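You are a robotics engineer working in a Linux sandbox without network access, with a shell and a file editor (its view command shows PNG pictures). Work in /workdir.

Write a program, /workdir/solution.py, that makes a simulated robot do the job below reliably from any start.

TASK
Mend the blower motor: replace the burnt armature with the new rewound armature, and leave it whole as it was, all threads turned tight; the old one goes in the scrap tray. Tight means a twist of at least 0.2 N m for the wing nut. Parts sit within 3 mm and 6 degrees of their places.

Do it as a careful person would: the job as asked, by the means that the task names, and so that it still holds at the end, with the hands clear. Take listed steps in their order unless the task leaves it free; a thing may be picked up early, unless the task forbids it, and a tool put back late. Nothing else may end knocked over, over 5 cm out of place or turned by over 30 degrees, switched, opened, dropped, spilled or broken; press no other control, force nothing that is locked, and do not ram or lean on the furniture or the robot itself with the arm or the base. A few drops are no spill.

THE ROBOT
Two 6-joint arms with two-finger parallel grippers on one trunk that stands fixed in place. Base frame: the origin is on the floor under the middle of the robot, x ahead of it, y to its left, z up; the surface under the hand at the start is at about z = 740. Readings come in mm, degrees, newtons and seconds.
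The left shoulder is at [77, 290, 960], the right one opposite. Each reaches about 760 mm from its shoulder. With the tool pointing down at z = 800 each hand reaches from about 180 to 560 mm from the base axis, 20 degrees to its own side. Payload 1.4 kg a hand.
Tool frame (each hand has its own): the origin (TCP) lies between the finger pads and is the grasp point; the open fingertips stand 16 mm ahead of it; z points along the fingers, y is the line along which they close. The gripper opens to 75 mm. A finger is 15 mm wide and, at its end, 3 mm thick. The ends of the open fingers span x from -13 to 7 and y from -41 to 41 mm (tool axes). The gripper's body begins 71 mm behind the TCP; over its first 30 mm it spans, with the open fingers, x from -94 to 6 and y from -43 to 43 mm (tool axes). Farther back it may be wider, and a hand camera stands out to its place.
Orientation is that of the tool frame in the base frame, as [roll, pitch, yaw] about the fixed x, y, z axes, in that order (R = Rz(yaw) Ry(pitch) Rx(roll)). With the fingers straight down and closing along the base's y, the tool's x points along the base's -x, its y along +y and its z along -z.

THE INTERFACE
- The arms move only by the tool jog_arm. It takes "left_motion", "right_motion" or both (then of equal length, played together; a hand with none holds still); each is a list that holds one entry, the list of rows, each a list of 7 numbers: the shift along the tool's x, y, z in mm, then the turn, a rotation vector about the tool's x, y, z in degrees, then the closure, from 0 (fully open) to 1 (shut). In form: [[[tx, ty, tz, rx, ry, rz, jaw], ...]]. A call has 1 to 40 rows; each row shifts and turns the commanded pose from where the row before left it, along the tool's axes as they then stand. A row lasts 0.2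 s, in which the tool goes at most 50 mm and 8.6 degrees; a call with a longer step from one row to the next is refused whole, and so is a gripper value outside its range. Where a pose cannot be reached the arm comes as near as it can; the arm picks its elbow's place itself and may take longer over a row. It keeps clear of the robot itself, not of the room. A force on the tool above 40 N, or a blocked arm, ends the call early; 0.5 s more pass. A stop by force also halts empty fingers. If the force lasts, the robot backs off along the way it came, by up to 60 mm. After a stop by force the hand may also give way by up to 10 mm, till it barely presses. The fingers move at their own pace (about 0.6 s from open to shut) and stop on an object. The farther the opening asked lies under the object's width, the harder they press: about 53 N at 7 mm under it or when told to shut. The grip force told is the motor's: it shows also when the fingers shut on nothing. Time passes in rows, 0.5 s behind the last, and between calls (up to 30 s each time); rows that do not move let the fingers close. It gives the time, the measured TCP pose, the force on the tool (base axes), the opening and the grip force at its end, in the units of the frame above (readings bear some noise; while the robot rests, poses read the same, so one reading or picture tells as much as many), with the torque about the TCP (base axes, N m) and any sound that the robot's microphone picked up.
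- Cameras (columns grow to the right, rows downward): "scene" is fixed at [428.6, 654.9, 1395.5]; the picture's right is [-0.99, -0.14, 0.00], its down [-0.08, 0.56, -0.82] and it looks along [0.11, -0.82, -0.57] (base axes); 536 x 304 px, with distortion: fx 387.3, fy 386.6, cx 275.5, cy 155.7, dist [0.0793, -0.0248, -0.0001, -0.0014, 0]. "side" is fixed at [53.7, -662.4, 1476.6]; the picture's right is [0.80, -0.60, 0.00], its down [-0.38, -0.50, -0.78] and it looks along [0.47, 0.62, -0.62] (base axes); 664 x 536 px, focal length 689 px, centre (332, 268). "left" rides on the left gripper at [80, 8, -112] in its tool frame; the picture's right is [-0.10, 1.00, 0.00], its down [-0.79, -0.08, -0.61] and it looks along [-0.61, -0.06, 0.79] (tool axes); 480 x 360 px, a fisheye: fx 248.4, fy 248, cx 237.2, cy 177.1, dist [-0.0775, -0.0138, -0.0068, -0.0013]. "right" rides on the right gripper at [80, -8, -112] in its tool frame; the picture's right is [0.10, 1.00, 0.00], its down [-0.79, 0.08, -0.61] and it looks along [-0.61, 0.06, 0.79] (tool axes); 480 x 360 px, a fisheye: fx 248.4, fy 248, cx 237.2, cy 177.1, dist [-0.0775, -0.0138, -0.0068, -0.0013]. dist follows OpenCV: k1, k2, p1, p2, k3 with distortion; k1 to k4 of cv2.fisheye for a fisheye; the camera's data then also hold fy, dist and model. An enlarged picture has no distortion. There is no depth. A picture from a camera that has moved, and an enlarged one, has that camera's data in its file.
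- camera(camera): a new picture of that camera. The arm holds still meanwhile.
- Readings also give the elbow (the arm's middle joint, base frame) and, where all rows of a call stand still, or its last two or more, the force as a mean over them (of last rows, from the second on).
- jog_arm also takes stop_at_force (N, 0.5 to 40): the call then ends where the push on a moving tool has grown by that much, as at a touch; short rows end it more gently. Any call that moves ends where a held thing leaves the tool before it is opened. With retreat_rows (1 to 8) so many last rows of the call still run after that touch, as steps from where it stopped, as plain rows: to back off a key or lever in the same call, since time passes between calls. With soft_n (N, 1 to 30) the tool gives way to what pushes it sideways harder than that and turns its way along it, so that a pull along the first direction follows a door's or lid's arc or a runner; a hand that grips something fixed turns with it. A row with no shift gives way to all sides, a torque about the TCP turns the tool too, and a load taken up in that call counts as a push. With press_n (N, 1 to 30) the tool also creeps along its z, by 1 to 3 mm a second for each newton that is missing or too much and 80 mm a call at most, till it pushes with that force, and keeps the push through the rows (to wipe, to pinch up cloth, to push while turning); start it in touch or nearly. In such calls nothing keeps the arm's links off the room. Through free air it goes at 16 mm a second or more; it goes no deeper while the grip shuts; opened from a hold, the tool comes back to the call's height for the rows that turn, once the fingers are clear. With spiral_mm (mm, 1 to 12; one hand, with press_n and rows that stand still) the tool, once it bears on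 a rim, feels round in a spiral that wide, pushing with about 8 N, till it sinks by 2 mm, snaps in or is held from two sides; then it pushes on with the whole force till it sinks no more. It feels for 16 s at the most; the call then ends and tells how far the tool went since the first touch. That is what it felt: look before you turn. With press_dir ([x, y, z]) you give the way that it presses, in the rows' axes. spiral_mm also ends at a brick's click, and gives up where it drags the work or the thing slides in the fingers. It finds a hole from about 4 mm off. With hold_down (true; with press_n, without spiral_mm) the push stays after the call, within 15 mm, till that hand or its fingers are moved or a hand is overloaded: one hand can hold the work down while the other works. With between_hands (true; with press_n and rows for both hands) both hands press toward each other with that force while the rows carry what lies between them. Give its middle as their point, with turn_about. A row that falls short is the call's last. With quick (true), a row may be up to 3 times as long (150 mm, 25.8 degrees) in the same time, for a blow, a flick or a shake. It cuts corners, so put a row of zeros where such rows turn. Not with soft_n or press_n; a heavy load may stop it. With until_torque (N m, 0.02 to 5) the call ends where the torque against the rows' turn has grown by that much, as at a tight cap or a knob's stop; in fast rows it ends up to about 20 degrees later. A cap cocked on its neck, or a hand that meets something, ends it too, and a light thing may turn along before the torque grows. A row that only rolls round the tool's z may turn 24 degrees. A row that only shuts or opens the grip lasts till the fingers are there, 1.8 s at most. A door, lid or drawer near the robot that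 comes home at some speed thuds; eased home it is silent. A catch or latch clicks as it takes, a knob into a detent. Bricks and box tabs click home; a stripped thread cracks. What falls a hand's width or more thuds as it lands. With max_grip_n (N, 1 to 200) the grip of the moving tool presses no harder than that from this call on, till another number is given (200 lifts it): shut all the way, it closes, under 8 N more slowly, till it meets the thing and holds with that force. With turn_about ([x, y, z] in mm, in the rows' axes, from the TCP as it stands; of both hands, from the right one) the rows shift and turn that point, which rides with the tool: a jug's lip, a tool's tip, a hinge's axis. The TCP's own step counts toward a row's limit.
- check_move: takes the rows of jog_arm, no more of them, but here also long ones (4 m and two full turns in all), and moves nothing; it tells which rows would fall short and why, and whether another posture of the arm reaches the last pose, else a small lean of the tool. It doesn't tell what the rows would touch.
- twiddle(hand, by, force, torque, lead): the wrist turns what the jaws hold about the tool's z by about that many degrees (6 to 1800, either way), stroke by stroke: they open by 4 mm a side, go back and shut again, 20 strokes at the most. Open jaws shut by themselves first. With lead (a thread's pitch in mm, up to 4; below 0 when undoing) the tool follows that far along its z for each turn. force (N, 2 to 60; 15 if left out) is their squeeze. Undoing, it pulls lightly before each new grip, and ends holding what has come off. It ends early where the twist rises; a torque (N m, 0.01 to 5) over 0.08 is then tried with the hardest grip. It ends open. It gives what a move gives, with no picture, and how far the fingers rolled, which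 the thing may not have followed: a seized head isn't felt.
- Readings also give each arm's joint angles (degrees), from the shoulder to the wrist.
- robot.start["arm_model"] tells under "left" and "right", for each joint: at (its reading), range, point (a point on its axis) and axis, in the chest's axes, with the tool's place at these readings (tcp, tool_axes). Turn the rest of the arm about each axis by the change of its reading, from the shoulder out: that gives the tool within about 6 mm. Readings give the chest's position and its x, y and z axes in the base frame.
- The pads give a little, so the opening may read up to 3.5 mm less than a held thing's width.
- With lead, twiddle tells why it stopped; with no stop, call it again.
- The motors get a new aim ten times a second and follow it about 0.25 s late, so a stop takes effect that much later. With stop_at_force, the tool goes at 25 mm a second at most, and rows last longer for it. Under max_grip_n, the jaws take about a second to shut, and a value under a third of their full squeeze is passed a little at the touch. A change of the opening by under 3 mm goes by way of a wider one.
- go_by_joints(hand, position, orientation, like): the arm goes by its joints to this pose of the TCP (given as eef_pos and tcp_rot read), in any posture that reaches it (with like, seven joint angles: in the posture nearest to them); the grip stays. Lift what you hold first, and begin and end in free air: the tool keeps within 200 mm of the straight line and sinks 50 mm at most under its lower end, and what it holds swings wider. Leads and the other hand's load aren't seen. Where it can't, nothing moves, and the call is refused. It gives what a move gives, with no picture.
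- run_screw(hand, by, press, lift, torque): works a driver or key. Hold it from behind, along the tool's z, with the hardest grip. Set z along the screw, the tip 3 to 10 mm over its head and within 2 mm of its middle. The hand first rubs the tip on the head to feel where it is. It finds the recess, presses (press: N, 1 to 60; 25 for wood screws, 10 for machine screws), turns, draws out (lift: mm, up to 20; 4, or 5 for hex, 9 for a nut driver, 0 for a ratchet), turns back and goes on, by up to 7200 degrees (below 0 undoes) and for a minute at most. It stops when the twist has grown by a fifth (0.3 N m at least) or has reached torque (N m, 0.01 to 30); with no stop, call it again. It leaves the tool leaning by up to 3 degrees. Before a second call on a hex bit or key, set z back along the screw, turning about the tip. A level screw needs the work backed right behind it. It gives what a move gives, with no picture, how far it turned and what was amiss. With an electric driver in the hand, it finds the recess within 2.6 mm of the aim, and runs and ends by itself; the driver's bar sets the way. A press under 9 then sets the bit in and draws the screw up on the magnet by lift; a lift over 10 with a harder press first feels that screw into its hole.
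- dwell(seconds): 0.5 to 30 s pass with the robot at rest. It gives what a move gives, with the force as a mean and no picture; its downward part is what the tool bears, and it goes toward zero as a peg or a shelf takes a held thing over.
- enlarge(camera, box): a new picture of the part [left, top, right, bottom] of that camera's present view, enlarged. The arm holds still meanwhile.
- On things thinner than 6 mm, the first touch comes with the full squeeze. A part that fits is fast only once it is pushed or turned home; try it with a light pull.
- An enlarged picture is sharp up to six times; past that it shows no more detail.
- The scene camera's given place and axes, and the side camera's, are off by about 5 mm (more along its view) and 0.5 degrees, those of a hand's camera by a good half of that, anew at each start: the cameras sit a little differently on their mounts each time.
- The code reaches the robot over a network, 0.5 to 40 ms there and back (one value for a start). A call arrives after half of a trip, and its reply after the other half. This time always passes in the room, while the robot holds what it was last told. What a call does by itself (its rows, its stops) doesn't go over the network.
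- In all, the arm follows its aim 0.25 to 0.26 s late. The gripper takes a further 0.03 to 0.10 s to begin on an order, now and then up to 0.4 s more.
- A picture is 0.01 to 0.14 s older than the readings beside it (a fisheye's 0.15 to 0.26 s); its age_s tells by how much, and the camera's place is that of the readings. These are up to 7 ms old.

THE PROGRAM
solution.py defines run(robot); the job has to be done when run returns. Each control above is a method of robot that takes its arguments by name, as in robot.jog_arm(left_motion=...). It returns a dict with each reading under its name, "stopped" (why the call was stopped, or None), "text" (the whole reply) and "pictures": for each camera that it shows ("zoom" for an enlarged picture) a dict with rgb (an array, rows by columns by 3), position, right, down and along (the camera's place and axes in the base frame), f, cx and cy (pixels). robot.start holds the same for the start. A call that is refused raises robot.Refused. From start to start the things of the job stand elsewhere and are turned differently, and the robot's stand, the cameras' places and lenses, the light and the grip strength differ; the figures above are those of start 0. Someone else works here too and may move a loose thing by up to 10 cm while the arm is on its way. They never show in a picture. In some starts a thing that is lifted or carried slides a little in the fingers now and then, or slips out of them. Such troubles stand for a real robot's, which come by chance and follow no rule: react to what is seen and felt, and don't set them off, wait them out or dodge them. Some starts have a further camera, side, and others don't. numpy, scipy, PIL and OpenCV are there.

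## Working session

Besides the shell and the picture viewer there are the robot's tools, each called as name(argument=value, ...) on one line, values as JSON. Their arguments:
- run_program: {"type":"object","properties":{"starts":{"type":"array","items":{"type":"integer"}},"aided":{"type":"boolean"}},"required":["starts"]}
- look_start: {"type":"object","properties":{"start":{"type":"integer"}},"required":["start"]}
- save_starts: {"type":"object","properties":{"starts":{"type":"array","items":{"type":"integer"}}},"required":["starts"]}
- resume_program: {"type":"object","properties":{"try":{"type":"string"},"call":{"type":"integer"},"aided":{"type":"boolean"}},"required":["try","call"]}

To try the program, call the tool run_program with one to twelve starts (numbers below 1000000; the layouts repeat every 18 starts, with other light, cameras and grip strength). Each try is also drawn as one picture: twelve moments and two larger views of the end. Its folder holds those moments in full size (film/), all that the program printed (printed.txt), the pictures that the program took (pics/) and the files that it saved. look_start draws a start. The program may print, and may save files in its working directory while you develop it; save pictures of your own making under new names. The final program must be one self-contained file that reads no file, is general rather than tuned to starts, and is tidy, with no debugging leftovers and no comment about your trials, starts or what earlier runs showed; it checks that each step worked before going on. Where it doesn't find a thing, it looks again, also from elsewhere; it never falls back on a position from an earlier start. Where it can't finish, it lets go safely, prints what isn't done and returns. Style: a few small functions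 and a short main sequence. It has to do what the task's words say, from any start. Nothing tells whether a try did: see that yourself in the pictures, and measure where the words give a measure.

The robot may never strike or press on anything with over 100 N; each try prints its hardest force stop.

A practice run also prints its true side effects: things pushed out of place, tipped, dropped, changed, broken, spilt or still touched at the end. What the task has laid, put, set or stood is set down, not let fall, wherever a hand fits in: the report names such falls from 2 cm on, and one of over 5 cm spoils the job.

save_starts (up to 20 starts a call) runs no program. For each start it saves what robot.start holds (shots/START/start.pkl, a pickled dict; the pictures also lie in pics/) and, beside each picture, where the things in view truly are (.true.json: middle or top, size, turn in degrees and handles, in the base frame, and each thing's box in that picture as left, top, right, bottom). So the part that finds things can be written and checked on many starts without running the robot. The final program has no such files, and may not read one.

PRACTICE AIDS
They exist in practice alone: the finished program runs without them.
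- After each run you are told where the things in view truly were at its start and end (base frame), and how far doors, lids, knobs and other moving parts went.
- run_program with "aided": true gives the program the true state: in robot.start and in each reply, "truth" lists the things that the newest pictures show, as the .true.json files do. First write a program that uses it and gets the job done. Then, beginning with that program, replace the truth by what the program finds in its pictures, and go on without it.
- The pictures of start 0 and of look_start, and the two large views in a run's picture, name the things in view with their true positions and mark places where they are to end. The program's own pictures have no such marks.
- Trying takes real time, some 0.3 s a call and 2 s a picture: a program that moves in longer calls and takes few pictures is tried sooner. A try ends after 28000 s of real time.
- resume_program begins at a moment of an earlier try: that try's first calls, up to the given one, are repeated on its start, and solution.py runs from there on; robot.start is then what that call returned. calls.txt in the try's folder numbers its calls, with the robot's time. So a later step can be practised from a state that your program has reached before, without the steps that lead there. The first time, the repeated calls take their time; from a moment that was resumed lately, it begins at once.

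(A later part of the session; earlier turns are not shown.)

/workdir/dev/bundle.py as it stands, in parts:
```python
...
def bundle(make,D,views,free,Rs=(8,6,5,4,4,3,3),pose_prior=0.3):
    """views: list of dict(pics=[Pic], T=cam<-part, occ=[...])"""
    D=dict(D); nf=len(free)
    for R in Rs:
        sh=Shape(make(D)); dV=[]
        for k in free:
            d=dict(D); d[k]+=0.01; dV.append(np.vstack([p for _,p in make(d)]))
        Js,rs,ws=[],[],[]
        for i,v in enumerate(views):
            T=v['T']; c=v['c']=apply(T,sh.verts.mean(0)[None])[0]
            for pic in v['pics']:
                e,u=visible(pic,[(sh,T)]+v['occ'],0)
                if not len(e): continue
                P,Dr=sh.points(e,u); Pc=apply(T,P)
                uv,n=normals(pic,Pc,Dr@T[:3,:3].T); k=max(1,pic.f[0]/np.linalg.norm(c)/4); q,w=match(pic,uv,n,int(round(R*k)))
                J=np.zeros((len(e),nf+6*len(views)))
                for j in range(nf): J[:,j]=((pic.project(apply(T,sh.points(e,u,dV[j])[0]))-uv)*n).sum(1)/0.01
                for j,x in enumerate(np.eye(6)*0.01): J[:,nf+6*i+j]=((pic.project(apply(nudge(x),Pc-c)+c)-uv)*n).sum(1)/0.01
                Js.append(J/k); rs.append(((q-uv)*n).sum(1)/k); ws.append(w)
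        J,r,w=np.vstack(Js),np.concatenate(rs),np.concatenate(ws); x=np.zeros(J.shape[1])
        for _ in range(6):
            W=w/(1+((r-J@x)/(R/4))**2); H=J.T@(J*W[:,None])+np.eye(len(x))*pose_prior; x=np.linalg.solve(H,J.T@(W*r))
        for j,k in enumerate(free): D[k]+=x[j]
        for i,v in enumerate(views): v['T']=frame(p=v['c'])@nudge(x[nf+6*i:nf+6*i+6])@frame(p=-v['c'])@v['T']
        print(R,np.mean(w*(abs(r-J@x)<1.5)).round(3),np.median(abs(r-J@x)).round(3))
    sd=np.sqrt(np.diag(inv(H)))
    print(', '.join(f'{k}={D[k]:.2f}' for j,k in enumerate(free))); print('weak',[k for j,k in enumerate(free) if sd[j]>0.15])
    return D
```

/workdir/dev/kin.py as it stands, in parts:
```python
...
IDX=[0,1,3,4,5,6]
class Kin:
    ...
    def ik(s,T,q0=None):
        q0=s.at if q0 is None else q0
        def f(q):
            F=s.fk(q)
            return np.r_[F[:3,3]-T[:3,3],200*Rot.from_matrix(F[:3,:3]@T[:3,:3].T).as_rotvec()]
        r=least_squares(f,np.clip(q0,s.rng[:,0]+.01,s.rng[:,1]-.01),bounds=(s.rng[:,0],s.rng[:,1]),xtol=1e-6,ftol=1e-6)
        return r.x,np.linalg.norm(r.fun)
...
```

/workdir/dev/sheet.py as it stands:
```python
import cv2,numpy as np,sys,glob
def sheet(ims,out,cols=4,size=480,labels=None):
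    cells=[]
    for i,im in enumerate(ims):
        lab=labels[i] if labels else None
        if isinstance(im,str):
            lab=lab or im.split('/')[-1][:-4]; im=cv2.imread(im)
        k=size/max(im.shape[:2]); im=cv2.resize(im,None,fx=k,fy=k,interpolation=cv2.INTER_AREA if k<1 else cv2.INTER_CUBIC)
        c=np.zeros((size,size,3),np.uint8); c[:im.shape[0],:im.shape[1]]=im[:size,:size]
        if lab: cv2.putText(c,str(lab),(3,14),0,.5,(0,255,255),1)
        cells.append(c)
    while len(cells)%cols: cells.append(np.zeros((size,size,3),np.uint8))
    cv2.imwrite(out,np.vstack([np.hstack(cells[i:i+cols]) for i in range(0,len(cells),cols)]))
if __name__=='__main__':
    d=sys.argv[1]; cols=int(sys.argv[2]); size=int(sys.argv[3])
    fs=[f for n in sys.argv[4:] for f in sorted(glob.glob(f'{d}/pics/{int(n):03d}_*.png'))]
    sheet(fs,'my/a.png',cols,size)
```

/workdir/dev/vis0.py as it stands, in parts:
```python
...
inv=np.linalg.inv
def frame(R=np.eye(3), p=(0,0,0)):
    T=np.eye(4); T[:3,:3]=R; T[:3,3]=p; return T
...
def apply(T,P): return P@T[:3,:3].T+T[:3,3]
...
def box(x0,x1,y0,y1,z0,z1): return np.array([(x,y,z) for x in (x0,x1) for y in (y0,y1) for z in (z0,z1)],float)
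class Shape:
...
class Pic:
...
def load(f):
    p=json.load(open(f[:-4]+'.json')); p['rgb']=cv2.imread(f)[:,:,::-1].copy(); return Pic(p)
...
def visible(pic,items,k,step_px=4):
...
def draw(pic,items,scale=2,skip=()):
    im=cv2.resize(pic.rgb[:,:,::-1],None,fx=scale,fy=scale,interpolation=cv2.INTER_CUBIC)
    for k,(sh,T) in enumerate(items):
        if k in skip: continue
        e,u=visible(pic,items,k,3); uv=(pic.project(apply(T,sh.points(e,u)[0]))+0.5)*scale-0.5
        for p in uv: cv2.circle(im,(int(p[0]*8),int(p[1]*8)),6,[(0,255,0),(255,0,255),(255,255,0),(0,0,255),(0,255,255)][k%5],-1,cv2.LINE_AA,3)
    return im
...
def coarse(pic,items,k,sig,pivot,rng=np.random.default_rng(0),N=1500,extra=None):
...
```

run_program(starts=[1,2,3,13], aided=true)

```text
start 1: the program crashed; ended at 0 s after 1 calls; force stops 0; side effects: none; picture: runs/008_start1/film.png
truly, at the start (base frame, mm): rewound armature middle [447.0, 308.0, 796.0], turned -38.0 degrees; brush bridge middle [547.0, 220.0, 831.0], turned -90.0 degrees; wing nut middle [547.0, 266.0, 848.0], turned -90.0 degrees; wing nut middle [547.0, 174.0, 848.0], turned -90.0 degrees; burnt armature middle [547.0, 220.0, 806.0], turned -90.0 degrees; scrap top [565.0, -200.0, 744.0], turned -90.0 degrees; scrap tray middle [565.0, -200.0, 755.0], turned -90.0 degrees
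truly, at the end (base frame, mm): rewound armature middle [447.0, 308.0, 796.0], turned -38.0 degrees; brush bridge middle [547.0, 220.0, 831.0], turned -90.0 degrees; wing nut middle [547.0, 266.0, 848.0], turned -90.0 degrees; wing nut middle [547.0, 174.0, 848.0], turned -90.0 degrees; burnt armature middle [547.0, 220.0, 806.0], turned -90.0 degrees; scrap top [565.0, -200.0, 744.0], turned -90.0 degrees; scrap tray middle [565.0, -200.0, 755.0], turned -90.0 degrees
Traceback (most recent call last):
  File "solution.py", line 45, in run
    L.go(pose((300,300,960),0,0)); R.go(pose((300,-300,960),0,0))
    ~~~~^^^^^^^^^^^^^^^^^^^^^^^^^
  File "solution.py", line 33, in go
    return s.play(s.line(T, mm, deg), jaw, **kw)
           ~~~~~~^^^^^^^^^^^^^^^^^^^^^^^^^^^^^^^
  File "solution.py", line 25, in play
    s.take(s.robot.jog_arm(**{s.side+"_motion": [rows[i:i+40]]}, **kw))
           ~~~~~~~~~~~~~~~^^^^^^^^^^^^^^^^^^^^^^^^^^^^^^^^^^^^^^^^^^^^
Refused: -0.0013333333333331865 is not a number from 0 to 1

start 2: the program ran to its end; ended at 103 s after 99 calls; force stops 0; side effects: none; picture: runs/008_start2/film.png
truly, at the start (base frame, mm): rewound armature middle [583.0, 224.0, 796.0], turned 44.0 degrees; brush bridge middle [497.0, 70.0, 831.0], turned -90.0 degrees; wing nut middle [497.0, 116.0, 848.0], turned -90.0 degrees; wing nut middle [497.0, 24.0, 848.0], turned -90.0 degrees; burnt armature middle [497.0, 70.0, 806.0], turned -90.0 degrees; scrap top [515.0, -350.0, 744.0], turned -90.0 degrees; scrap tray middle [515.0, -350.0, 755.0], turned -90.0 degrees
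truly, at the end (base frame, mm): rewound armature middle [583.0, 224.0, 796.0], turned 44.0 degrees; brush bridge middle [497.0, 70.0, 831.0], turned -90.0 degrees; wing nut middle [497.0, 116.0, 848.0], turned -90.0 degrees; wing nut middle [497.0, 24.0, 848.0], turned -90.0 degrees; burnt armature middle [497.0, 70.0, 806.0], turned -90.0 degrees; scrap top [515.0, -350.0, 744.0], turned -90.0 degrees; leaflet middle [759.0, -2.0, 873.0], turned -93.0 degrees; scrap tray middle [515.0, -350.0, 755.0], turned -90.0 degrees
 -6.4] [ 0.1  -0.18 -9.66] F [-1.5, 1.1, -1.1] M [-0.05, -0.02, 0.0] open 74.9 0.0 q [26.6, 38.9, 0.0, 75.1, 41.3, 85.6, -9.9] None
1 2 t 91.3 pos [500.7  74.3 883.9] err [ 3.7  0.3 -6.1] [ 0.17 -0.23 -9.71] F [0.0, -0.3, 0.1] M [0.0, 0.0, 0.03] open 74.9 0.2 q [26.5, 38.9, 0.0, 75.1, 41.2, 85.6, -10.0] None
1 2 t 92.2 pos [501.6  76.2 883.9] err [ 4.6  0.2 -6.1] [ 0.18 -0.23 -9.61] F [1.3, -1.9, 0.0] M [0.02, 0.01, 0.02] open 74.9 0.0 q [26.3, 38.9, 0.0, 75.1, 41.2, 85.6, -10.2] None
1 2 t 93.2 pos [502.6  78.3 883.9] err [ 5.6  0.3 -6.1] [ 0.18 -0.23 -9.51] F [0.9, -0.9, 0.6] M [0.03, 0.0, 0.08] open 74.9 0.0 q [26.0, 38.9, 0.0, 75.1, 41.2, 85.5, -10.4] None
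1 2 t 94.1 pos [503.6  79.9 884. ] err [ 6.6 -0.1 -6. ] [ 0.25 -0.28 -9.57] F [0.6, -0.4, -0.3] M [0.05, -0.01, 0.08] open 74.9 0.1 q [25.8, 38.9, 0.0, 75.1, 41.2, 85.4, -10.6] None
1 -2 t 95.0 pos [503.5  79.4 883.9] err [ 6.5  1.4 -6.1] [ 0.25 -0.28 -9.57] F [1.9, -1.7, 0.4] M [0.05, -0.03, 0.0] open 74.9 0.1 q [25.9, 38.9, 0.0, 75.1, 41.2, 85.4, -10.6] None
1 -2 t 96.0 pos [503.1  78.4 883.9] err [ 6.1  2.4 -6.1] [ 0.25 -0.28 -9.67] F [-0.4, 0.2, -0.9] M [0.0, 0.01, -0.01] open 74.9 0.1 q [26.0, 38.9, 0.0, 75.1, 41.2, 85.4, -10.6] None
1 -2 t 96.9 pos [502.6  77.5 883.9] err [ 5.6  3.5 -6.1] [ 0.25 -0.28 -9.77] F [1.1, 0.6, -0.6] M [0.01, -0.01, -0.02] open 74.9 0.2 q [26.1, 38.9, 0.0, 75.1, 41.2, 85.5, -10.5] None
1 -2 t 97.9 pos [501.6  75.8 883.8] err [ 4.6  3.8 -6.2] [ 0.17 -0.23 -9.81] F [-0.3, 0.1, -0.3] M [0.04, 0.02, -0.01] open 74.9 0.1 q [26.3, 38.9, 0.0, 75.1, 41.2, 85.5, -10.3] None
1 -2 t 98.8 pos [501.   74.2 884. ] err [ 4.   4.2 -6. ] [ 0.1  -0.18 -9.86] F [-0.9, 0.1, -1.4] M [0.04, -0.01, 0.01] open 74.9 0.0 q [26.5, 38.9, 0.0, 75.1, 41.3, 85.5, -10.2] None
1 -2 t 99.8 pos [500.4  71.5 884.8] err [ 3.4  3.5 -5.2] [ 0.04 -0.27 -9.96] F [-1.3, 1.1, -0.7] M [0.02, -0.01, 0.0] open 74.9 0.1 q [26.8, 38.9, 0.0, 74.9, 41.3, 85.5, -10.0] None
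1 -2 t 100.7 pos [500.6  69.5 886.3] err [ 3.6  3.5 -3.7] [ -0.19  -0.47 -10.  ] F [-2.0, 1.3, -1.8] M [-0.03, 0.0, -0.04] open 74.9 0.0 q [27.0, 38.9, 0.0, 74.6, 41.4, 85.5, -9.8] None
1 2 t 101.6 pos [500.8  69.8 886.4] err [ 3.8  1.8 -3.6] [ -0.19  -0.47 -10.  ] F [-2.1, 0.0, 0.3] M [-0.01, -0.02, -0.03] open 74.9 0.2 q [27.0, 38.9, 0.0, 74.6, 41.4, 85.5, -9.8] None
1 2 t 102.6 pos [501.   70.6 886.5] err [ 4.   0.6 -3.5] [-0.19 -0.47 -9.9 ] F [0.6, -0.8, -0.3] M [-0.01, 0.01, -0.02] open 74.9 0.1 q [26.9, 38.9, 0.0, 74.6, 41.4, 85.5, -9.8] None

start 3: the program ran to its end; ended at 100 s after 99 calls; force stops 0; side effects: none; picture: runs/008_start3/film.png
truly, at the start (base frame, mm): rewound armature middle [549.0, 120.0, 796.0], turned 142.0 degrees; brush bridge middle [447.0, 170.0, 831.0], turned -90.0 degrees; wing nut middle [447.0, 216.0, 848.0], turned -90.0 degrees; wing nut middle [447.0, 124.0, 848.0], turned -90.0 degrees; burnt armature middle [447.0, 170.0, 806.0], turned -90.0 degrees; scrap top [465.0, -250.0, 744.0], turned -90.0 degrees; scrap tray middle [465.0, -250.0, 755.0], turned -90.0 degrees
truly, at the end (base frame, mm): rewound armature middle [549.0, 120.0, 796.0], turned 142.0 degrees; brush bridge middle [447.0, 170.0, 831.0], turned -90.0 degrees; wing nut middle [447.0, 216.0, 848.0], turned -90.0 degrees; wing nut middle [447.0, 124.0, 848.0], turned -90.0 degrees; burnt armature middle [447.0, 170.0, 806.0], turned -90.0 degrees; scrap top [465.0, -250.0, 744.0], turned -90.0 degrees; scrap tray middle [465.0, -250.0, 755.0], turned -90.0 degrees; leaflet middle [769.0, 48.0, 873.0], turned -85.0 degrees
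.3 887.6] err [-2.7  1.3 -2.4] [0.39 0.61 0.25] F [0.4, 0.4, -0.7] M [0.0, 0.01, 0.02] open 75.0 0.0 q [18.3, 19.5, 0.0, 103.8, 32.4, 90.1, -0.1] None
1 2 t 88.5 pos [444.4 174.1 887.6] err [-2.6  0.1 -2.4] [0.39 0.61 0.15] F [-0.4, -0.6, 0.0] M [0.01, 0.03, 0.01] open 75.0 0.1 q [18.2, 19.5, 0.0, 103.8, 32.4, 90.1, -0.2] None
1 2 t 89.4 pos [445.1 175.3 887.6] err [-1.9 -0.7 -2.4] [0.39 0.61 0.25] F [0.5, 0.0, -0.7] M [0.03, 0.02, 0.04] open 75.0 0.0 q [18.0, 19.5, 0.0, 103.8, 32.4, 90.1, -0.4] None
1 2 t 90.3 pos [445.7 177.2 887.8] err [-1.3 -0.8 -2.2] [0.48 0.58 0.19] F [0.9, -1.3, 0.3] M [-0.05, -0.02, 0.05] open 75.0 0.0 q [17.7, 19.5, 0.0, 103.8, 32.4, 90.0, -0.7] None
1 2 t 91.3 pos [446.3 179.4 887.7] err [-0.7 -0.6 -2.3] [0.48 0.58 0.19] F [2.1, -1.5, 0.3] M [0.01, 0.02, 0.05] open 75.0 0.0 q [17.4, 19.5, 0.0, 103.8, 32.4, 89.8, -1.0] None
1 -2 t 92.2 pos [446.1 178.9 887.7] err [-0.9  0.9 -2.3] [0.48 0.58 0.19] F [0.8, -0.7, 0.2] M [0.01, 0.03, 0.02] open 75.0 0.1 q [17.4, 19.5, 0.0, 103.8, 32.4, 89.8, -1.0] None
1 -2 t 93.1 pos [445.8 177.7 887.7] err [-1.2  1.7 -2.3] [ 0.48  0.58 -0.01] F [-0.2, -0.1, -0.2] M [0.01, 0.03, -0.01] open 75.0 0.0 q [17.6, 19.5, 0.0, 103.8, 32.4, 89.9, -1.0] None
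1 -2 t 94.0 pos [445.7 176.6 887.6] err [-1.3  2.6 -2.4] [ 0.48  0.58 -0.01] F [-1.2, 2.1, 0.1] M [0.03, 0.01, 0.01] open 75.0 0.0 q [17.8, 19.5, 0.0, 103.8, 32.4, 89.9, -0.9] None
1 -2 t 95.0 pos [444.7 174.2 887.8] err [-2.3  2.2 -2.2] [ 0.31  0.63 -0.09] F [-0.6, -0.1, -0.5] M [0.02, 0.02, -0.02] open 75.0 0.1 q [18.1, 19.5, 0.0, 103.8, 32.4, 89.9, -0.6] None
1 -2 t 95.9 pos [444.2 172.5 887.8] err [-2.8  2.5 -2.2] [ 0.22  0.66 -0.13] F [-1.7, 1.7, -0.3] M [-0.02, 0.01, -0.06] open 75.0 0.2 q [18.3, 19.5, 0.0, 103.7, 32.4, 89.9, -0.3] None
1 -2 t 96.8 pos [444.8 169.8 888.9] err [-2.2  1.8 -1.1] [ 0.04  0.41 -0.17] F [-1.2, 1.2, -0.5] M [-0.01, 0.01, -0.06] open 75.0 0.1 q [18.7, 19.5, 0.0, 103.5, 32.4, 89.9, 0.0] None
1 -2 t 97.7 pos [444.9 167.8 889.4] err [-2.1  1.8 -0.6] [ 0.01  0.31 -0.17] F [-1.4, 1.4, -0.8] M [-0.04, 0.03, -0.05] open 75.0 0.0 q [18.9, 19.5, 0.0, 103.4, 32.4, 90.0, 0.2] None
1 2 t 98.6 pos [445.  168.2 889.5] err [-2.   0.2 -0.5] [ 0.01  0.31 -0.17] F [-1.0, -0.8, 0.5] M [0.01, -0.01, -0.06] open 75.0 0.0 q [18.9, 19.5, 0.0, 103.4, 32.4, 90.0, 0.2] None
1 2 t 99.5 pos [445.2 169.3 889.8] err [-1.8 -0.7 -0.2] [ 0.01  0.31 -0.07] F [-0.3, 0.0, 0.1] M [0.0, -0.02, 0.02] open 75.0 0.1 q [18.7, 19.5, 0.0, 103.4, 32.4, 90.0, 0.2] None

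start 13: the program ran to its end; ended at 102 s after 99 calls; force stops 0; side effects: none; picture: runs/008_start13/film.png
truly, at the start (base frame, mm): rewound armature middle [484.0, 92.0, 796.0], turned -54.0 degrees; brush bridge middle [497.0, 220.0, 831.0], turned -90.0 degrees; wing nut middle [497.0, 266.0, 848.0], turned -90.0 degrees; wing nut middle [497.0, 174.0, 848.0], turned -90.0 degrees; burnt armature middle [497.0, 220.0, 806.0], turned -90.0 degrees; scrap top [515.0, -200.0, 744.0], turned -90.0 degrees; scrap tray middle [515.0, -200.0, 755.0], turned -90.0 degrees
truly, at the end (base frame, mm): rewound armature middle [484.0, 92.0, 796.0], turned -54.0 degrees; brush bridge middle [497.0, 220.0, 831.0], turned -90.0 degrees; wing nut middle [497.0, 266.0, 848.0], turned -90.0 degrees; wing nut middle [497.0, 174.0, 848.0], turned -90.0 degrees; burnt armature middle [497.0, 220.0, 806.0], turned -90.0 degrees; scrap top [515.0, -200.0, 744.0], turned -90.0 degrees; leaflet middle [749.0, 57.0, 873.0], turned -73.0 degrees; scrap tray middle [515.0, -200.0, 755.0], turned -90.0 degrees
None
1 2 t 89.6 pos [494.6 221.7 886.9] err [-2.4 -0.3 -3.1] [0.22 0.67 0.12] F [0.1, 0.0, 0.1] M [0.0, -0.02, 0.03] open 74.9 0.1 q [10.3, 27.2, 0.0, 92.8, 35.6, 90.1, 0.0] None
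1 2 t 90.5 pos [494.9 223.3 886.9] err [-2.1 -0.7 -3.1] [0.3  0.66 0.16] F [0.9, -0.6, 0.8] M [0.02, 0.02, 0.04] open 74.9 0.0 q [10.0, 27.2, 0.0, 92.9, 35.6, 90.1, -0.2] None
1 2 t 91.5 pos [495.  225.1 887. ] err [-2.  -0.9 -3. ] [0.3  0.66 0.26] F [0.6, -0.3, -0.1] M [-0.03, 0.01, 0.02] open 74.9 0.0 q [9.8, 27.2, 0.0, 92.9, 35.6, 90.1, -0.3] None
1 2 t 92.4 pos [495.6 227.2 887. ] err [-1.4 -0.8 -3. ] [0.3  0.66 0.36] F [0.8, -1.0, -0.4] M [-0.03, 0.02, 0.0] open 74.9 0.0 q [9.5, 27.2, 0.0, 92.9, 35.6, 90.0, -0.6] None
1 2 t 93.4 pos [496.1 229.8 886.9] err [-0.9 -0.2 -3.1] [0.39 0.64 0.4 ] F [1.1, -0.7, -0.3] M [0.01, 0.02, 0.02] open 74.9 0.0 q [9.2, 27.2, 0.0, 92.9, 35.6, 89.9, -0.9] None
1 -2 t 94.3 pos [495.9 228.8 886.8] err [-1.1  0.8 -3.2] [0.39 0.64 0.3 ] F [0.1, -0.2, 0.2] M [0.03, 0.01, 0.01] open 74.9 0.1 q [9.3, 27.2, 0.0, 92.9, 35.6, 89.9, -0.9] None
1 -2 t 95.3 pos [495.6 227.9 886.9] err [-1.4  1.9 -3.1] [0.39 0.64 0.1 ] F [0.1, 0.4, -0.6] M [0.04, -0.01, 0.02] open 74.9 0.1 q [9.5, 27.2, 0.0, 92.8, 35.6, 89.9, -0.8] None
1 -2 t 96.2 pos [495.5 226.5 887.1] err [-1.5  2.5 -2.9] [0.31 0.66 0.06] F [0.0, 0.7, -1.2] M [-0.01, 0.0, -0.04] open 74.9 0.0 q [9.6, 27.2, 0.0, 92.8, 35.6, 89.9, -0.7] None
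1 -2 t 97.2 pos [495.4 224.2 886.9] err [-1.6  2.2 -3.1] [0.22 0.67 0.02] F [-0.4, -0.2, 0.0] M [-0.01, 0.0, -0.02] open 74.9 0.0 q [9.9, 27.2, 0.0, 92.8, 35.6, 89.9, -0.5] None
1 -2 t 98.1 pos [494.9 222.2 886.9] err [-2.1  2.2 -3.1] [ 0.13  0.69 -0.03] F [-1.8, -0.4, -0.7] M [-0.03, -0.02, -0.05] open 74.9 0.0 q [10.2, 27.2, 0.0, 92.8, 35.6, 89.9, -0.3] None
1 -2 t 99.1 pos [494.5 219.4 887.2] err [-2.5  1.4 -2.8] [ 0.11  0.59 -0.13] F [-1.8, 0.1, -0.5] M [-0.01, 0.02, 0.03] open 74.9 0.1 q [10.5, 27.2, 0.0, 92.8, 35.6, 90.0, 0.0] None
1 -2 t 100.0 pos [496.  218.5 889. ] err [-1.   2.5 -1. ] [ 0.05  0.3  -0.13] F [-1.9, 0.3, -0.9] M [0.01, -0.02, -0.01] open 74.9 0.1 q [10.6, 27.2, 0.0, 92.4, 35.7, 90.0, 0.1] None
1 2 t 101.0 pos [496.  218.7 889. ] err [-1.   0.7 -1. ] [ 0.05  0.3  -0.13] F [-1.2, 0.4, -0.3] M [-0.03, -0.01, -0.06] open 74.9 0.1 q [10.6, 27.2, 0.0, 92.4, 35.6, 90.0, 0.1] None
1 2 t 101.9 pos [496.4 219.7 889.1] err [-0.6 -0.3 -0.9] [0.05 0.3  0.07] F [0.0, -0.5, -0.3] M [-0.02, 0.0, 0.0] open 74.9 0.0 q [10.4, 27.2, 0.0, 92.5, 35.6, 90.0, 0.1] None
```

```bash
cd /workdir; ls runs; cut -c1-150 runs/*_start2/printed.txt
```

```text
002_start0
003_start0
004_start0
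006_start0
007_start0
008_start1
008_start13
008_start2
008_start3
((-20, 0, 915), 0, 25) t 19.6 pos [474.5  71.4 917.2] err [-2.5  1.4  2.2] [ 0.19 -0.22  0.09] F [-2.9, 0.7, 0.0] M [0.03, -0.01, 0.04] open 74.9 0.0 
((0, 46, 890), 0, 15) t 21.7 pos [495.5 115.8 893.8] err [-1.5 -0.2  3.8] [ 0.33 -0.62  0.12] F [-2.8, 1.1, -0.5] M [0.07, 0.0, -0.01] open 74.9 0.0 q
((0, 46, 890), -90, 15) t 26.0 pos [496.6 115.5 894. ] err [-0.4 -0.5  4. ] [-0.   -0.44  0.06] F [-3.0, 1.0, -0.6] M [-0.03, 0.0, 0.01] open 74.9 0.1
((0, 46, 890), -45, 15) t 28.9 pos [496.  114.7 884.6] err [-1.  -1.3 -5.4] [ 0.02  0.61 -0.6 ] F [3.6, -1.6, -0.2] M [-0.01, 0.02, -0.04] open 74.9 0
((0, 46, 890), 90, 15) t 34.4 pos [497.9 114.1 893.2] err [ 0.9 -1.9  3.2] [-0.54 -0.59 -0.25] F [0.0, -0.5, 0.5] M [-0.01, 0.04, -0.02] open 74.9 0.0
((0, 46, 890), 45, 15) t 37.5 pos [497.2 116.2 884.7] err [ 0.2  0.2 -5.3] [0.56 0.49 0.54] F [3.6, -1.5, -0.1] M [0.04, 0.02, 0.05] open 74.9 0.0 q [
((0, 46, 890), 0, 15) t 40.5 pos [495.9 117.  884.6] err [-1.1  1.  -5.4] [0.67 0.66 0.43] F [-0.7, 0.8, -1.1] M [-0.01, -0.02, 0.05] open 74.9 0.0 q 
((0, -46, 890), 0, 18) t 43.0 pos [497.   26.3 893.7] err [0.  2.3 3.7] [-0.14 -0.27 -0.34] F [-2.0, 2.0, -0.7] M [-0.07, 0.03, -0.05] open 74.9 0.0 q
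((0, -46, 890), -85, 18) t 47.1 pos [507.1  17.2 893.9] err [10.1 -6.8  3.9] [-1.84 -3.27  6.58] F [-2.2, 0.1, -0.7] M [-0.1, -0.2, 0.03] open 74.9 0.
((0, -46, 890), 0, 18) t 51.2 pos [494.5  24.9 886.5] err [-2.5  0.9 -3.5] [-0.17  0.08  6.2 ] F [0.2, -0.2, 0.2] M [-0.02, 0.0, 0.0] open 74.9 0.1 q 
((0, -46, 890), 85, 18) t 54.9 pos [500.2  21.7 889.5] err [ 3.2 -2.3 -0.5] [-1.48 -2.11 -9.88] F [-1.2, 0.6, -1.1] M [-0.14, -0.1, -0.04] open 74.9 0
((0, 0, 890), 0, 18) t 59.1 pos [499.5  70.9 882.3] err [ 2.5  0.9 -7.7] [ 0.24  0.2  -9.61] F [-1.0, 1.0, -1.1] M [0.02, -0.03, 0.06] open 74.9 0.0 q
((0, 0, 940), 0, 25) t 61.1 pos [500.6  69.6 932.7] err [ 3.6 -0.4 -7.3] [ 0.34  0.02 -9.92] F [1.7, -1.2, 0.3] M [0.08, 0.01, 0.0] open 74.9 0.1 q [2
((0, 0, 890), 0, 25) t 63.0 pos [501.3  70.3 891.2] err [4.3 0.3 1.2] [-0.02 -0.7  -9.77] F [0.1, -1.3, -0.1] M [0.02, 0.01, 0.03] open 74.9 0.1 q [26
2 2 t 64.0 pos [501.2  70.3 891.3] err [ 4.2  0.3 -0.7] [-0.02 -0.7  -9.77] F [0.1, -0.4, 1.0] M [0.06, -0.03, 0.01] open 74.9 0.1 q [26.9, 38.6, 0.0,
2 2 t 64.9 pos [500.7  70.5 891. ] err [ 3.7  0.5 -3. ] [ 0.09 -0.53 -9.77] F [-1.1, -0.1, -0.8] M [-0.02, -0.06, 0.03] open 74.9 0.1 q [26.9, 38.6, 0
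2 2 t 65.9 pos [499.9  71.  891.9] err [ 2.9  1.  -4.1] [ 0.12 -0.32 -9.81] F [-0.2, -0.8, 0.1] M [0.0, -0.02, 0.0] open 74.9 0.1 q [26.9, 38.6, 0.0, 
2 2 t 66.8 pos [499.5  71.3 892.4] err [ 2.5  1.3 -5.6] [ 0.17 -0.23 -9.81] F [-1.6, 0.4, -0.4] M [-0.01, -0.01, -0.01] open 74.9 0.0 q [26.9, 38.6, 0
2 2 t 67.8 pos [500.1  70.8 894.7] err [ 3.1  0.8 -5.3] [ 0.12 -0.32 -9.81] F [-1.2, 0.6, -0.8] M [0.01, -0.02, -0.01] open 74.9 0.0 q [26.9, 38.6, 0.
2 -2 t 68.7 pos [500.3  71.1 894.7] err [ 3.3  1.1 -3.3] [ 0.12 -0.32 -9.71] F [-0.4, 0.3, -1.0] M [0.04, 0.0, 0.03] open 74.9 0.1 q [26.9, 38.6, 0.0,
2 -2 t 69.6 pos [500.3  71.  894.6] err [ 3.3  1.  -1.4] [ 0.12 -0.32 -9.81] F [-0.2, 0.1, -0.3] M [0.03, -0.02, 0.02] open 74.9 0.1 q [26.9, 38.6, 0.
2 -2 t 70.6 pos [501.7  70.4 894.7] err [4.7 0.4 0.7] [ 0.03 -0.62 -9.77] F [1.9, -0.5, 0.9] M [0.03, 0.05, 0.02] open 74.9 0.1 q [26.9, 38.7, 0.0, 73
2 -2 t 71.5 pos [502.5  69.9 894.6] err [ 5.5 -0.1  2.6] [-0.13 -0.87 -9.77] F [0.8, -1.6, 0.9] M [0.01, 0.04, 0.02] open 74.9 0.0 q [26.9, 38.7, 0.0,
2 -2 t 72.4 pos [502.3  69.9 893. ] err [ 5.3 -0.1  3. ] [-0.13 -0.87 -9.77] F [-0.1, 0.4, 1.0] M [0.04, 0.02, 0.02] open 74.9 0.1 q [26.9, 38.7, 0.0,
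2 -2 t 73.4 pos [502.5  69.6 891.9] err [ 5.5 -0.4  3.9] [-0.18 -0.95 -9.77] F [1.0, 0.0, 0.9] M [0.03, 0.0, 0.01] open 74.9 0.0 q [26.9, 38.7, 0.0, 7
2 -2 t 74.3 pos [502.2  70.3 889.4] err [5.2 0.3 3.4] [-0.18 -0.95 -9.77] F [0.5, 0.0, 0.6] M [0.03, 0.04, 0.02] open 74.9 0.0 q [26.9, 38.7, 0.0, 74.
2 2 t 75.3 pos [502.3  70.6 889.4] err [5.3 0.6 1.4] [-0.13 -0.87 -9.77] F [-1.5, 0.5, -0.5] M [0.03, -0.02, 0.0] open 74.9 0.1 q [26.8, 38.7, 0.0, 74
2 2 t 76.2 pos [501.6  70.7 889.3] err [ 4.6  0.7 -0.7] [-0.07 -0.79 -9.77] F [-1.7, 1.4, 0.2] M [0.07, -0.05, -0.01] open 74.9 0.0 q [26.9, 38.7, 0.0
0 2 t 77.2 pos [502.2  70.8 890.3] err [3.2 0.8 0.3] [-0.07 -0.79 -9.67] F [-3.4, 0.8, 0.0] M [0.0, -0.04, 0.01] open 74.9 0.0 q [26.8, 38.7, 0.0, 74.
0 2 t 78.1 pos [504.6  69.7 892.2] err [ 3.6 -0.3  2.2] [-0.18 -0.95 -9.67] F [-3.3, 0.9, -0.7] M [0.02, -0.02, 0.02] open 74.9 0.1 q [26.8, 39.1, 0.0
0 2 t 79.0 pos [506.7  69.6 892.4] err [ 3.7 -0.4  2.4] [-0.18 -0.95 -9.67] F [-2.8, 1.6, -0.1] M [0.02, -0.05, 0.05] open 74.9 0.0 q [26.7, 39.6, 0.0
0 2 t 80.0 pos [508.2  68.9 891.8] err [ 3.2 -1.1  1.8] [-0.18 -0.95 -9.67] F [-1.3, -1.2, -0.5] M [0.02, -0.02, 0.08] open 74.9 0.1 q [26.7, 40.1, 0.
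0 2 t 80.9 pos [510.5  68.9 891.6] err [ 3.5 -1.1  1.6] [-0.18 -0.95 -9.57] F [-2.7, 1.4, -0.6] M [-0.01, -0.02, 0.05] open 74.9 0.1 q [26.6, 40.6, 0.
0 -2 t 81.9 pos [510.6  69.1 891.7] err [ 5.6 -0.9  1.7] [-0.18 -0.95 -9.57] F [0.4, -1.5, -0.2] M [0.04, -0.04, 0.05] open 74.9 0.1 q [26.5, 40.6, 0.
0 -2 t 82.8 pos [508.7  69.7 889.4] err [ 5.7 -0.3 -0.6] [-0.04 -0.57 -9.61] F [1.4, -1.2, 0.7] M [-0.05, 0.02, -0.01] open 74.9 0.1 q [26.6, 40.5, 0.
0 -2 t 83.8 pos [505.1  70.8 884.5] err [ 4.1  0.8 -5.5] [ 0.18  0.12 -9.7 ] F [2.8, -1.6, -0.1] M [0.01, 0.0, -0.01] open 74.9 0.0 q [26.6, 40.5, 0.0
0 -2 t 84.7 pos [502.8  71.1 882.8] err [ 3.8  1.1 -7.2] [ 0.35  0.37 -9.7 ] F [4.2, -2.0, -1.3] M [0.05, 0.01, -0.01] open 74.9 0.0 q [26.7, 40.3, 0.
0 -2 t 85.6 pos [501.6  71.9 882.4] err [ 4.6  1.9 -7.6] [ 0.35  0.37 -9.7 ] F [2.3, -0.8, -0.5] M [0.04, 0.01, -0.01] open 74.9 0.1 q [26.7, 40.0, 0.
0 -2 t 86.6 pos [499.9  71.8 881.6] err [ 4.9  1.8 -8.4] [ 0.32  0.15 -9.76] F [3.2, -1.6, 0.3] M [0.06, 0.02, -0.01] open 74.9 0.1 q [26.8, 39.4, 0.0
0 -2 t 87.5 pos [498.2  72.7 882. ] err [ 5.2  2.7 -8. ] [ 0.32  0.15 -9.76] F [3.2, -0.8, 0.3] M [0.02, 0.0, -0.01] open 74.9 0.0 q [26.8, 38.9, 0.0,
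0 2 t 88.5 pos [498.2  72.6 882. ] err [ 3.2  2.6 -8. ] [ 0.32  0.15 -9.76] F [0.4, -0.6, -1.0] M [0.01, 0.04, -0.02] open 74.9 0.1 q [26.8, 38.9, 0.0
0 2 t 89.4 pos [499.7  72.1 883.7] err [ 2.7  2.1 -6.3] [ 0.15 -0.1  -9.86] F [-2.0, 0.4, 0.1] M [0.01, -0.03, 0.0] open 74.9 0.0 q [26.8, 39.0, 0.0, 
1 2 t 90.3 pos [500.4  73.3 883.6] err [ 3.4  1.3 -6.4] [ 0.1  -0.18 -9.66] F [-1.5, 1.1, -1.1] M [-0.05, -0.02, 0.0] open 74.9 0.0 q [26.6, 38.9, 0.0
1 2 t 91.3 pos [500.7  74.3 883.9] err [ 3.7  0.3 -6.1] [ 0.17 -0.23 -9.71] F [0.0, -0.3, 0.1] M [0.0, 0.0, 0.03] open 74.9 0.2 q [26.5, 38.9, 0.0, 75
1 2 t 92.2 pos [501.6  76.2 883.9] err [ 4.6  0.2 -6.1] [ 0.18 -0.23 -9.61] F [1.3, -1.9, 0.0] M [0.02, 0.01, 0.02] open 74.9 0.0 q [26.3, 38.9, 0.0, 
1 2 t 93.2 pos [502.6  78.3 883.9] err [ 5.6  0.3 -6.1] [ 0.18 -0.23 -9.51] F [0.9, -0.9, 0.6] M [0.03, 0.0, 0.08] open 74.9 0.0 q [26.0, 38.9, 0.0, 7
1 2 t 94.1 pos [503.6  79.9 884. ] err [ 6.6 -0.1 -6. ] [ 0.25 -0.28 -9.57] F [0.6, -0.4, -0.3] M [0.05, -0.01, 0.08] open 74.9 0.1 q [25.8, 38.9, 0.0
1 -2 t 95.0 pos [503.5  79.4 883.9] err [ 6.5  1.4 -6.1] [ 0.25 -0.28 -9.57] F [1.9, -1.7, 0.4] M [0.05, -0.03, 0.0] open 74.9 0.1 q [25.9, 38.9, 0.0,
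1 -2 t 96.0 pos [503.1  78.4 883.9] err [ 6.1  2.4 -6.1] [ 0.25 -0.28 -9.67] F [-0.4, 0.2, -0.9] M [0.0, 0.01, -0.01] open 74.9 0.1 q [26.0, 38.9, 0.0
1 -2 t 96.9 pos [502.6  77.5 883.9] err [ 5.6  3.5 -6.1] [ 0.25 -0.28 -9.77] F [1.1, 0.6, -0.6] M [0.01, -0.01, -0.02] open 74.9 0.2 q [26.1, 38.9, 0.
1 -2 t 97.9 pos [501.6  75.8 883.8] err [ 4.6  3.8 -6.2] [ 0.17 -0.23 -9.81] F [-0.3, 0.1, -0.3] M [0.04, 0.02, -0.01] open 74.9 0.1 q [26.3, 38.9, 0.
1 -2 t 98.8 pos [501.   74.2 884. ] err [ 4.   4.2 -6. ] [ 0.1  -0.18 -9.86] F [-0.9, 0.1, -1.4] M [0.04, -0.01, 0.01] open 74.9 0.0 q [26.5, 38.9, 0.
1 -2 t 99.8 pos [500.4  71.5 884.8] err [ 3.4  3.5 -5.2] [ 0.04 -0.27 -9.96] F [-1.3, 1.1, -0.7] M [0.02, -0.01, 0.0] open 74.9 0.1 q [26.8, 38.9, 0.0
1 -2 t 100.7 pos [500.6  69.5 886.3] err [ 3.6  3.5 -3.7] [ -0.19  -0.47 -10.  ] F [-2.0, 1.3, -1.8] M [-0.03, 0.0, -0.04] open 74.9 0.0 q [27.0, 38.9
1 2 t 101.6 pos [500.8  69.8 886.4] err [ 3.8  1.8 -3.6] [ -0.19  -0.47 -10.  ] F [-2.1, 0.0, 0.3] M [-0.01, -0.02, -0.03] open 74.9 0.2 q [27.0, 38.9
1 2 t 102.6 pos [501.   70.6 886.5] err [ 4.   0.6 -3.5] [-0.19 -0.47 -9.9 ] F [0.6, -0.8, -0.3] M [-0.01, 0.01, -0.02] open 74.9 0.1 q [26.9, 38.9, 0
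```

```bash
cd /workdir && cat > dev/fric.py <<'EOF'
from kin import *
np.set_printoptions(precision=2,suppress=True,linewidth=170)
for s in (3,13):
    st,log,moves=pickle.load(open(f'runs/008_start{s}/log.pkl','rb')); k=Kin(st,'left')
    E=[]
    for l in log[6:]:
        q=k.ik(l['T'],np.array(l['q'])[IDX])[0]; qc=k.ik(l['cmd'],q)[0]
        if s==3: print(q,qc-q,q-np.array(l['q'])[IDX])
    print()
    for c,T,q,F in moves[:28 if s==3 else 0]:
        q=k.ik(T,np.array(q)[IDX])[0]; qc=k.ik(c,q)[0]; print(q[:4],(qc-q)[:4])
    E=np.array([k.ik(l['cmd'],np.array(l['q'])[IDX])[0]-k.ik(l['T'],np.array(l['q'])[IDX])[0] for l in log[6:]]); print(E.min(0),E.max(0))
EOF
python3 dev/fric.py
```

```text
[ 19.79  13.04 105.56  36.7   90.48   1.27] [-0.22  0.99 -0.93 -0.36 -0.06 -0.35] [-0.01  0.04 -0.04  0.   -0.02 -0.03]
[12.36 24.66 93.92 46.37 88.65 -5.73] [-0.13  0.64 -0.48 -0.04 -0.29 -0.39] [-0.04  0.06 -0.08  0.07 -0.05 -0.03]
[ 12.26  29.4   86.53  65.3   75.24 -96.34] [-0.11  0.53 -0.6   0.55 -0.15 -0.29] [-0.04 -0.    0.03 -0.1   0.04 -0.04]
[ 12.26  27.64  90.49  53.44  77.98 -50.77] [-0.09 -0.91  0.49 -0.66  0.35  0.36] [ 0.06  0.04 -0.01  0.04 -0.02 -0.07]
[ 12.43  28.35  88.1   61.43 104.86  83.31] [-0.11  0.59 -0.67  0.52  0.05  0.23] [ 0.03 -0.05  0.   -0.07 -0.04  0.11]
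[12.35 26.79 91.82 50.07 99.45 37.87] [-0.06 -0.68  0.21 -0.03 -0.14 -0.1 ] [-0.05 -0.01  0.02 -0.03 -0.05 -0.03]
[12.27 26.09 93.18 46.5  88.56 -6.03] [-0.04 -0.78  0.26 -0.16 -0.2  -0.08] [-0.03 -0.01 -0.02 -0.    0.06 -0.03]
[24.41 28.26 89.04 44.94 91.28  5.25] [ 0.17  0.67 -0.69 -0.13  0.57  0.48] [ 0.01  0.06 -0.06  0.04 -0.02 -0.05]
[ 23.3   34.19  78.83  63.48  72.63 -79.7 ] [-0.13  0.61 -0.46  0.24 -0.37 -0.21] [ 0.   -0.01  0.03 -0.02  0.03  0.  ]
[24.24 29.71 88.05 45.18 91.3   5.21] [ 0.34 -0.78  0.29 -0.37  0.56  0.52] [ 0.04  0.11 -0.15  0.08 -0.   -0.09]
[ 25.57  36.34  75.44  68.75 107.89  91.76] [ 0.17  0.1   0.23 -0.17  0.09  0.52] [-0.03  0.14 -0.16  0.05 -0.01 -0.04]
[18.67 25.89 94.01 42.69 90.25  0.17] [-0.11 -0.63 -0.18  0.21 -0.25 -0.17] [-0.03  0.09 -0.09 -0.01  0.05  0.07]
[18.65 17.8  94.61 42.78 90.16  0.14] [-0.09 -0.84  0.45  0.2  -0.17 -0.14] [-0.05  0.1  -0.09  0.08 -0.04  0.04]
[ 18.63  19.08 103.13  32.48  90.16   0.13] [-0.07  0.46  0.19 -0.34 -0.16 -0.13] [-0.07  0.08 -0.07 -0.02 -0.04 -0.07]

[ 18.6   19.08 103.11  32.51] [-0.04  0.32 -0.08  0.06]
[ 18.56  19.04 103.18  32.57] [-0.    0.22 -0.45  0.43]
[ 18.56  19.1  103.1   32.9 ] [-0.    0.03 -0.66  0.53]
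[ 18.62  19.12 102.66  33.41] [-0.06 -0.13 -0.52  0.44]
[ 18.61  19.06 102.48  33.86] [-0.05 -0.19 -0.64  0.43]
[ 18.56  19.08 102.46  33.84] [ 0.   -0.09 -0.32  0.01]
[ 18.64  19.04 102.53  33.73] [-0.08  0.08 -0.09 -0.3 ]
[ 18.7   19.09 102.52  33.49] [-0.14  0.17  0.22 -0.49]
[ 18.61  19.05 102.66  33.08] [-0.05  0.34  0.37 -0.51]
[ 18.69  19.08 102.96  32.75] [-0.13  0.46  0.35 -0.61]
[ 18.61  19.22 103.16  32.22] [-0.05  0.46  0.44 -0.5 ]
[ 18.61  19.38 103.27  31.94] [-0.05  0.44  0.61 -0.65]
[ 18.61  19.36 103.3   31.93] [-0.05  0.32  0.3  -0.22]
[ 18.62  19.34 103.31  31.95] [-0.06  0.2   0.01  0.19]
[ 18.56  19.53 103.06  32.1 ] [-0.1   0.39 -0.28  0.19]
[ 18.58  19.92 102.58  32.29] [-0.21  0.4  -0.34  0.14]
[ 18.52  20.25 102.07  32.27] [-0.24  0.45 -0.37  0.32]
[ 18.45  20.87 101.38  32.44] [-0.27  0.22 -0.22  0.3 ]
[ 18.29  20.98 101.03  32.68] [-0.2   0.51 -0.43  0.22]
[ 18.32  20.98 101.04  32.67] [-0.14  0.12  0.11  0.07]
[ 18.36  20.96 101.32  32.61] [-0.09 -0.25  0.37 -0.02]
[ 18.35  20.89 101.98  32.61] [ 0.02 -0.58  0.26 -0.18]
[ 18.48  20.8  102.33  32.66] [-0.01 -0.87  0.45 -0.37]
[ 18.51  20.26 102.98  32.55] [ 0.05 -0.73  0.34 -0.41]
[ 18.5   19.92 103.55  32.52] [ 0.16 -0.77  0.29 -0.52]
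[ 18.56  19.5  104.01  32.39] [ 0.2  -0.74  0.37 -0.53]
[ 18.57  19.51 104.01  32.37] [ 0.09 -0.37 -0.17 -0.37]
[ 18.5   19.55 103.74  32.4 ] [ 0.06 -0.01 -0.43 -0.26]
[-0.22 -0.91 -0.93 -0.66 -0.37 -0.39] [0.34 0.99 0.49 0.55 0.57 0.52]

[-0.26 -1.02 -1.18 -0.69 -0.46 -0.35] [0.18 0.77 0.86 0.22 0.24 0.53]
```

```bash
cd /workdir && python3 - <<'EOF'
import re
s=open('dev/bundle.py').read()
s=s.replace("""        sh=Shape(make(D)); dV=[]
        for k in free:
            d=dict(D); d[k]+=0.01; dV.append(np.vstack([p for _,p in make(d)]))
""","""        cache={}
        def get(arg):
            if arg not in cache: cache[arg]=Shape(make(D,*arg)),[np.vstack([p for _,p in make({**D,k:D[k]+0.01},*arg)]) for k in free]
            return cache[arg]
""").replace("T=v['T']; c=v['c']=apply(T,sh.verts.mean(0)[None])[0]","T=v['T']; c=v['c']=apply(T,get(getattr(v['pics'][0],'arg',()))[0].verts.mean(0)[None])[0]").replace("""                e,u=visible(pic,[(sh,T)]+v['occ'],0)
""","""                sh,dV=get(getattr(pic,'arg',())); e,u=visible(pic,[(sh,T)]+v['occ'],0)
                if 'keep' in v: m=v['keep'](sh,e,u); e,u=e[m],u[m]
""")
open('dev/bundle.py','w').write(s)
EOF
cat > dev/fing1.py <<'EOF'
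from vis0 import *
from bundle import bundle
from sheet import sheet
import pickle
np.set_printoptions(precision=2,suppress=True,linewidth=170)
F0=dict(t0=2.2,zk=-8,t1=6.5,t2=27,zb=-60,g0=0,g1=0,g2=1.5,xb=-5.5,sl=0.9,xf=6.5,zt=16)
def fingers(d,o):
    g=type('o',(),d); P=[]
    L=[(g.zt,g.g0,g.t0),(g.zk,g.g1,g.t1),(g.zb,g.g2,g.t2)]
    for s in(-1,1):
        for a in(L[:2],L[1:]):
            P.append(('f%d'%s,np.array([(x,s*(o/2+y),z) for z,y0,y1 in a for x,y in((g.xf,y0),(g.xf,y1),(g.xb-g.sl*(16-z),y0),(g.xb-g.sl*(16-z),y0+2))])))
    return P
X0={'left':frame(Rot.from_rotvec(np.radians([-28.42,-31.36,91.78])).as_matrix(),(80,8,-112))}
m=np.diag([1,-1,1,1.]); X0['right']=m@X0['left']@np.diag([-1,1,1,1.])
body=Shape([('f',box(-94,8,-60,60,-120,-52))])
if __name__=='__main__':
  views=[]
  for s in(2,3,13):
    st,log,_=pickle.load(open(f'runs/008_start{s}/log.pkl','rb'))
    for h in('left','right'):
        pics=[]
        for l in log[:6]:
            if l['side']==h: p=Pic(l['pic']); p.arg=(l['o'],); pics.append(p)
        T=inv(X0[h]); sh=Shape(fingers(F0,*pics[1].arg)); occ=[(body,T)]
        T=coarse(pics[1],[(sh,T)]+occ,0,np.array([2,2,2,.5,.5,.5]),T[:3,3])@T
        views.append(dict(pics=pics,T=T,occ=occ,h=h))
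  F=bundle(fingers,F0,views,'t0 zk t1 t2 g0 g1 g2 xb sl'.split(),Rs=(8,8,6,5,4,4,3,3),pose_prior=3)
  for v in views:
    E=inv(X0[v['h']]@v['T']); print(v['h'],inv(v['T'])[:3,3],np.degrees(Rot.from_matrix(E[:3,:3]).as_rotvec()),E[:3,3])
  sheet([draw(p,[(Shape(fingers(F,*p.arg)),v['T'])]+v['occ'],skip=[1]) for v in (views[0],views[3]) for p in v['pics']],'my/a.png',3,660)
EOF
python3 dev/fing1.py
```

```text
8 0.73 0.547
8 0.773 0.397
6 0.828 0.275
5 0.855 0.237
4 0.862 0.216
4 0.862 0.215
3 0.862 0.193
3 0.863 0.185
t0=2.75, zk=-9.36, t1=7.34, t2=28.68, g0=-0.30, g1=0.67, g2=4.10, xb=-5.82, sl=0.90
weak ['zk', 'xb']
left [  79.74    8.13 -111.26] [ 0.04 -0.32 -0.05] [-0.89  0.12  0.28]
right [  81.91   -8.45 -108.55] [-0.18 -0.5  -0.15] [0.97 0.11 2.72]
left [  82.53    8.37 -109.49] [-0.24 -0.31  0.08] [1.93 0.72 2.11]
right [  76.89   -9.37 -109.33] [ 0.06 -0.21 -0.04] [-3.5  -1.43  2.39]
left [  77.54    6.31 -104.16] [-0.02 -0.32  0.  ] [-3.08 -1.66  7.4 ]
right [  82.14   -7.68 -113.82] [ 0.17 -0.59 -0.12] [ 1.01  0.15 -2.62]
```

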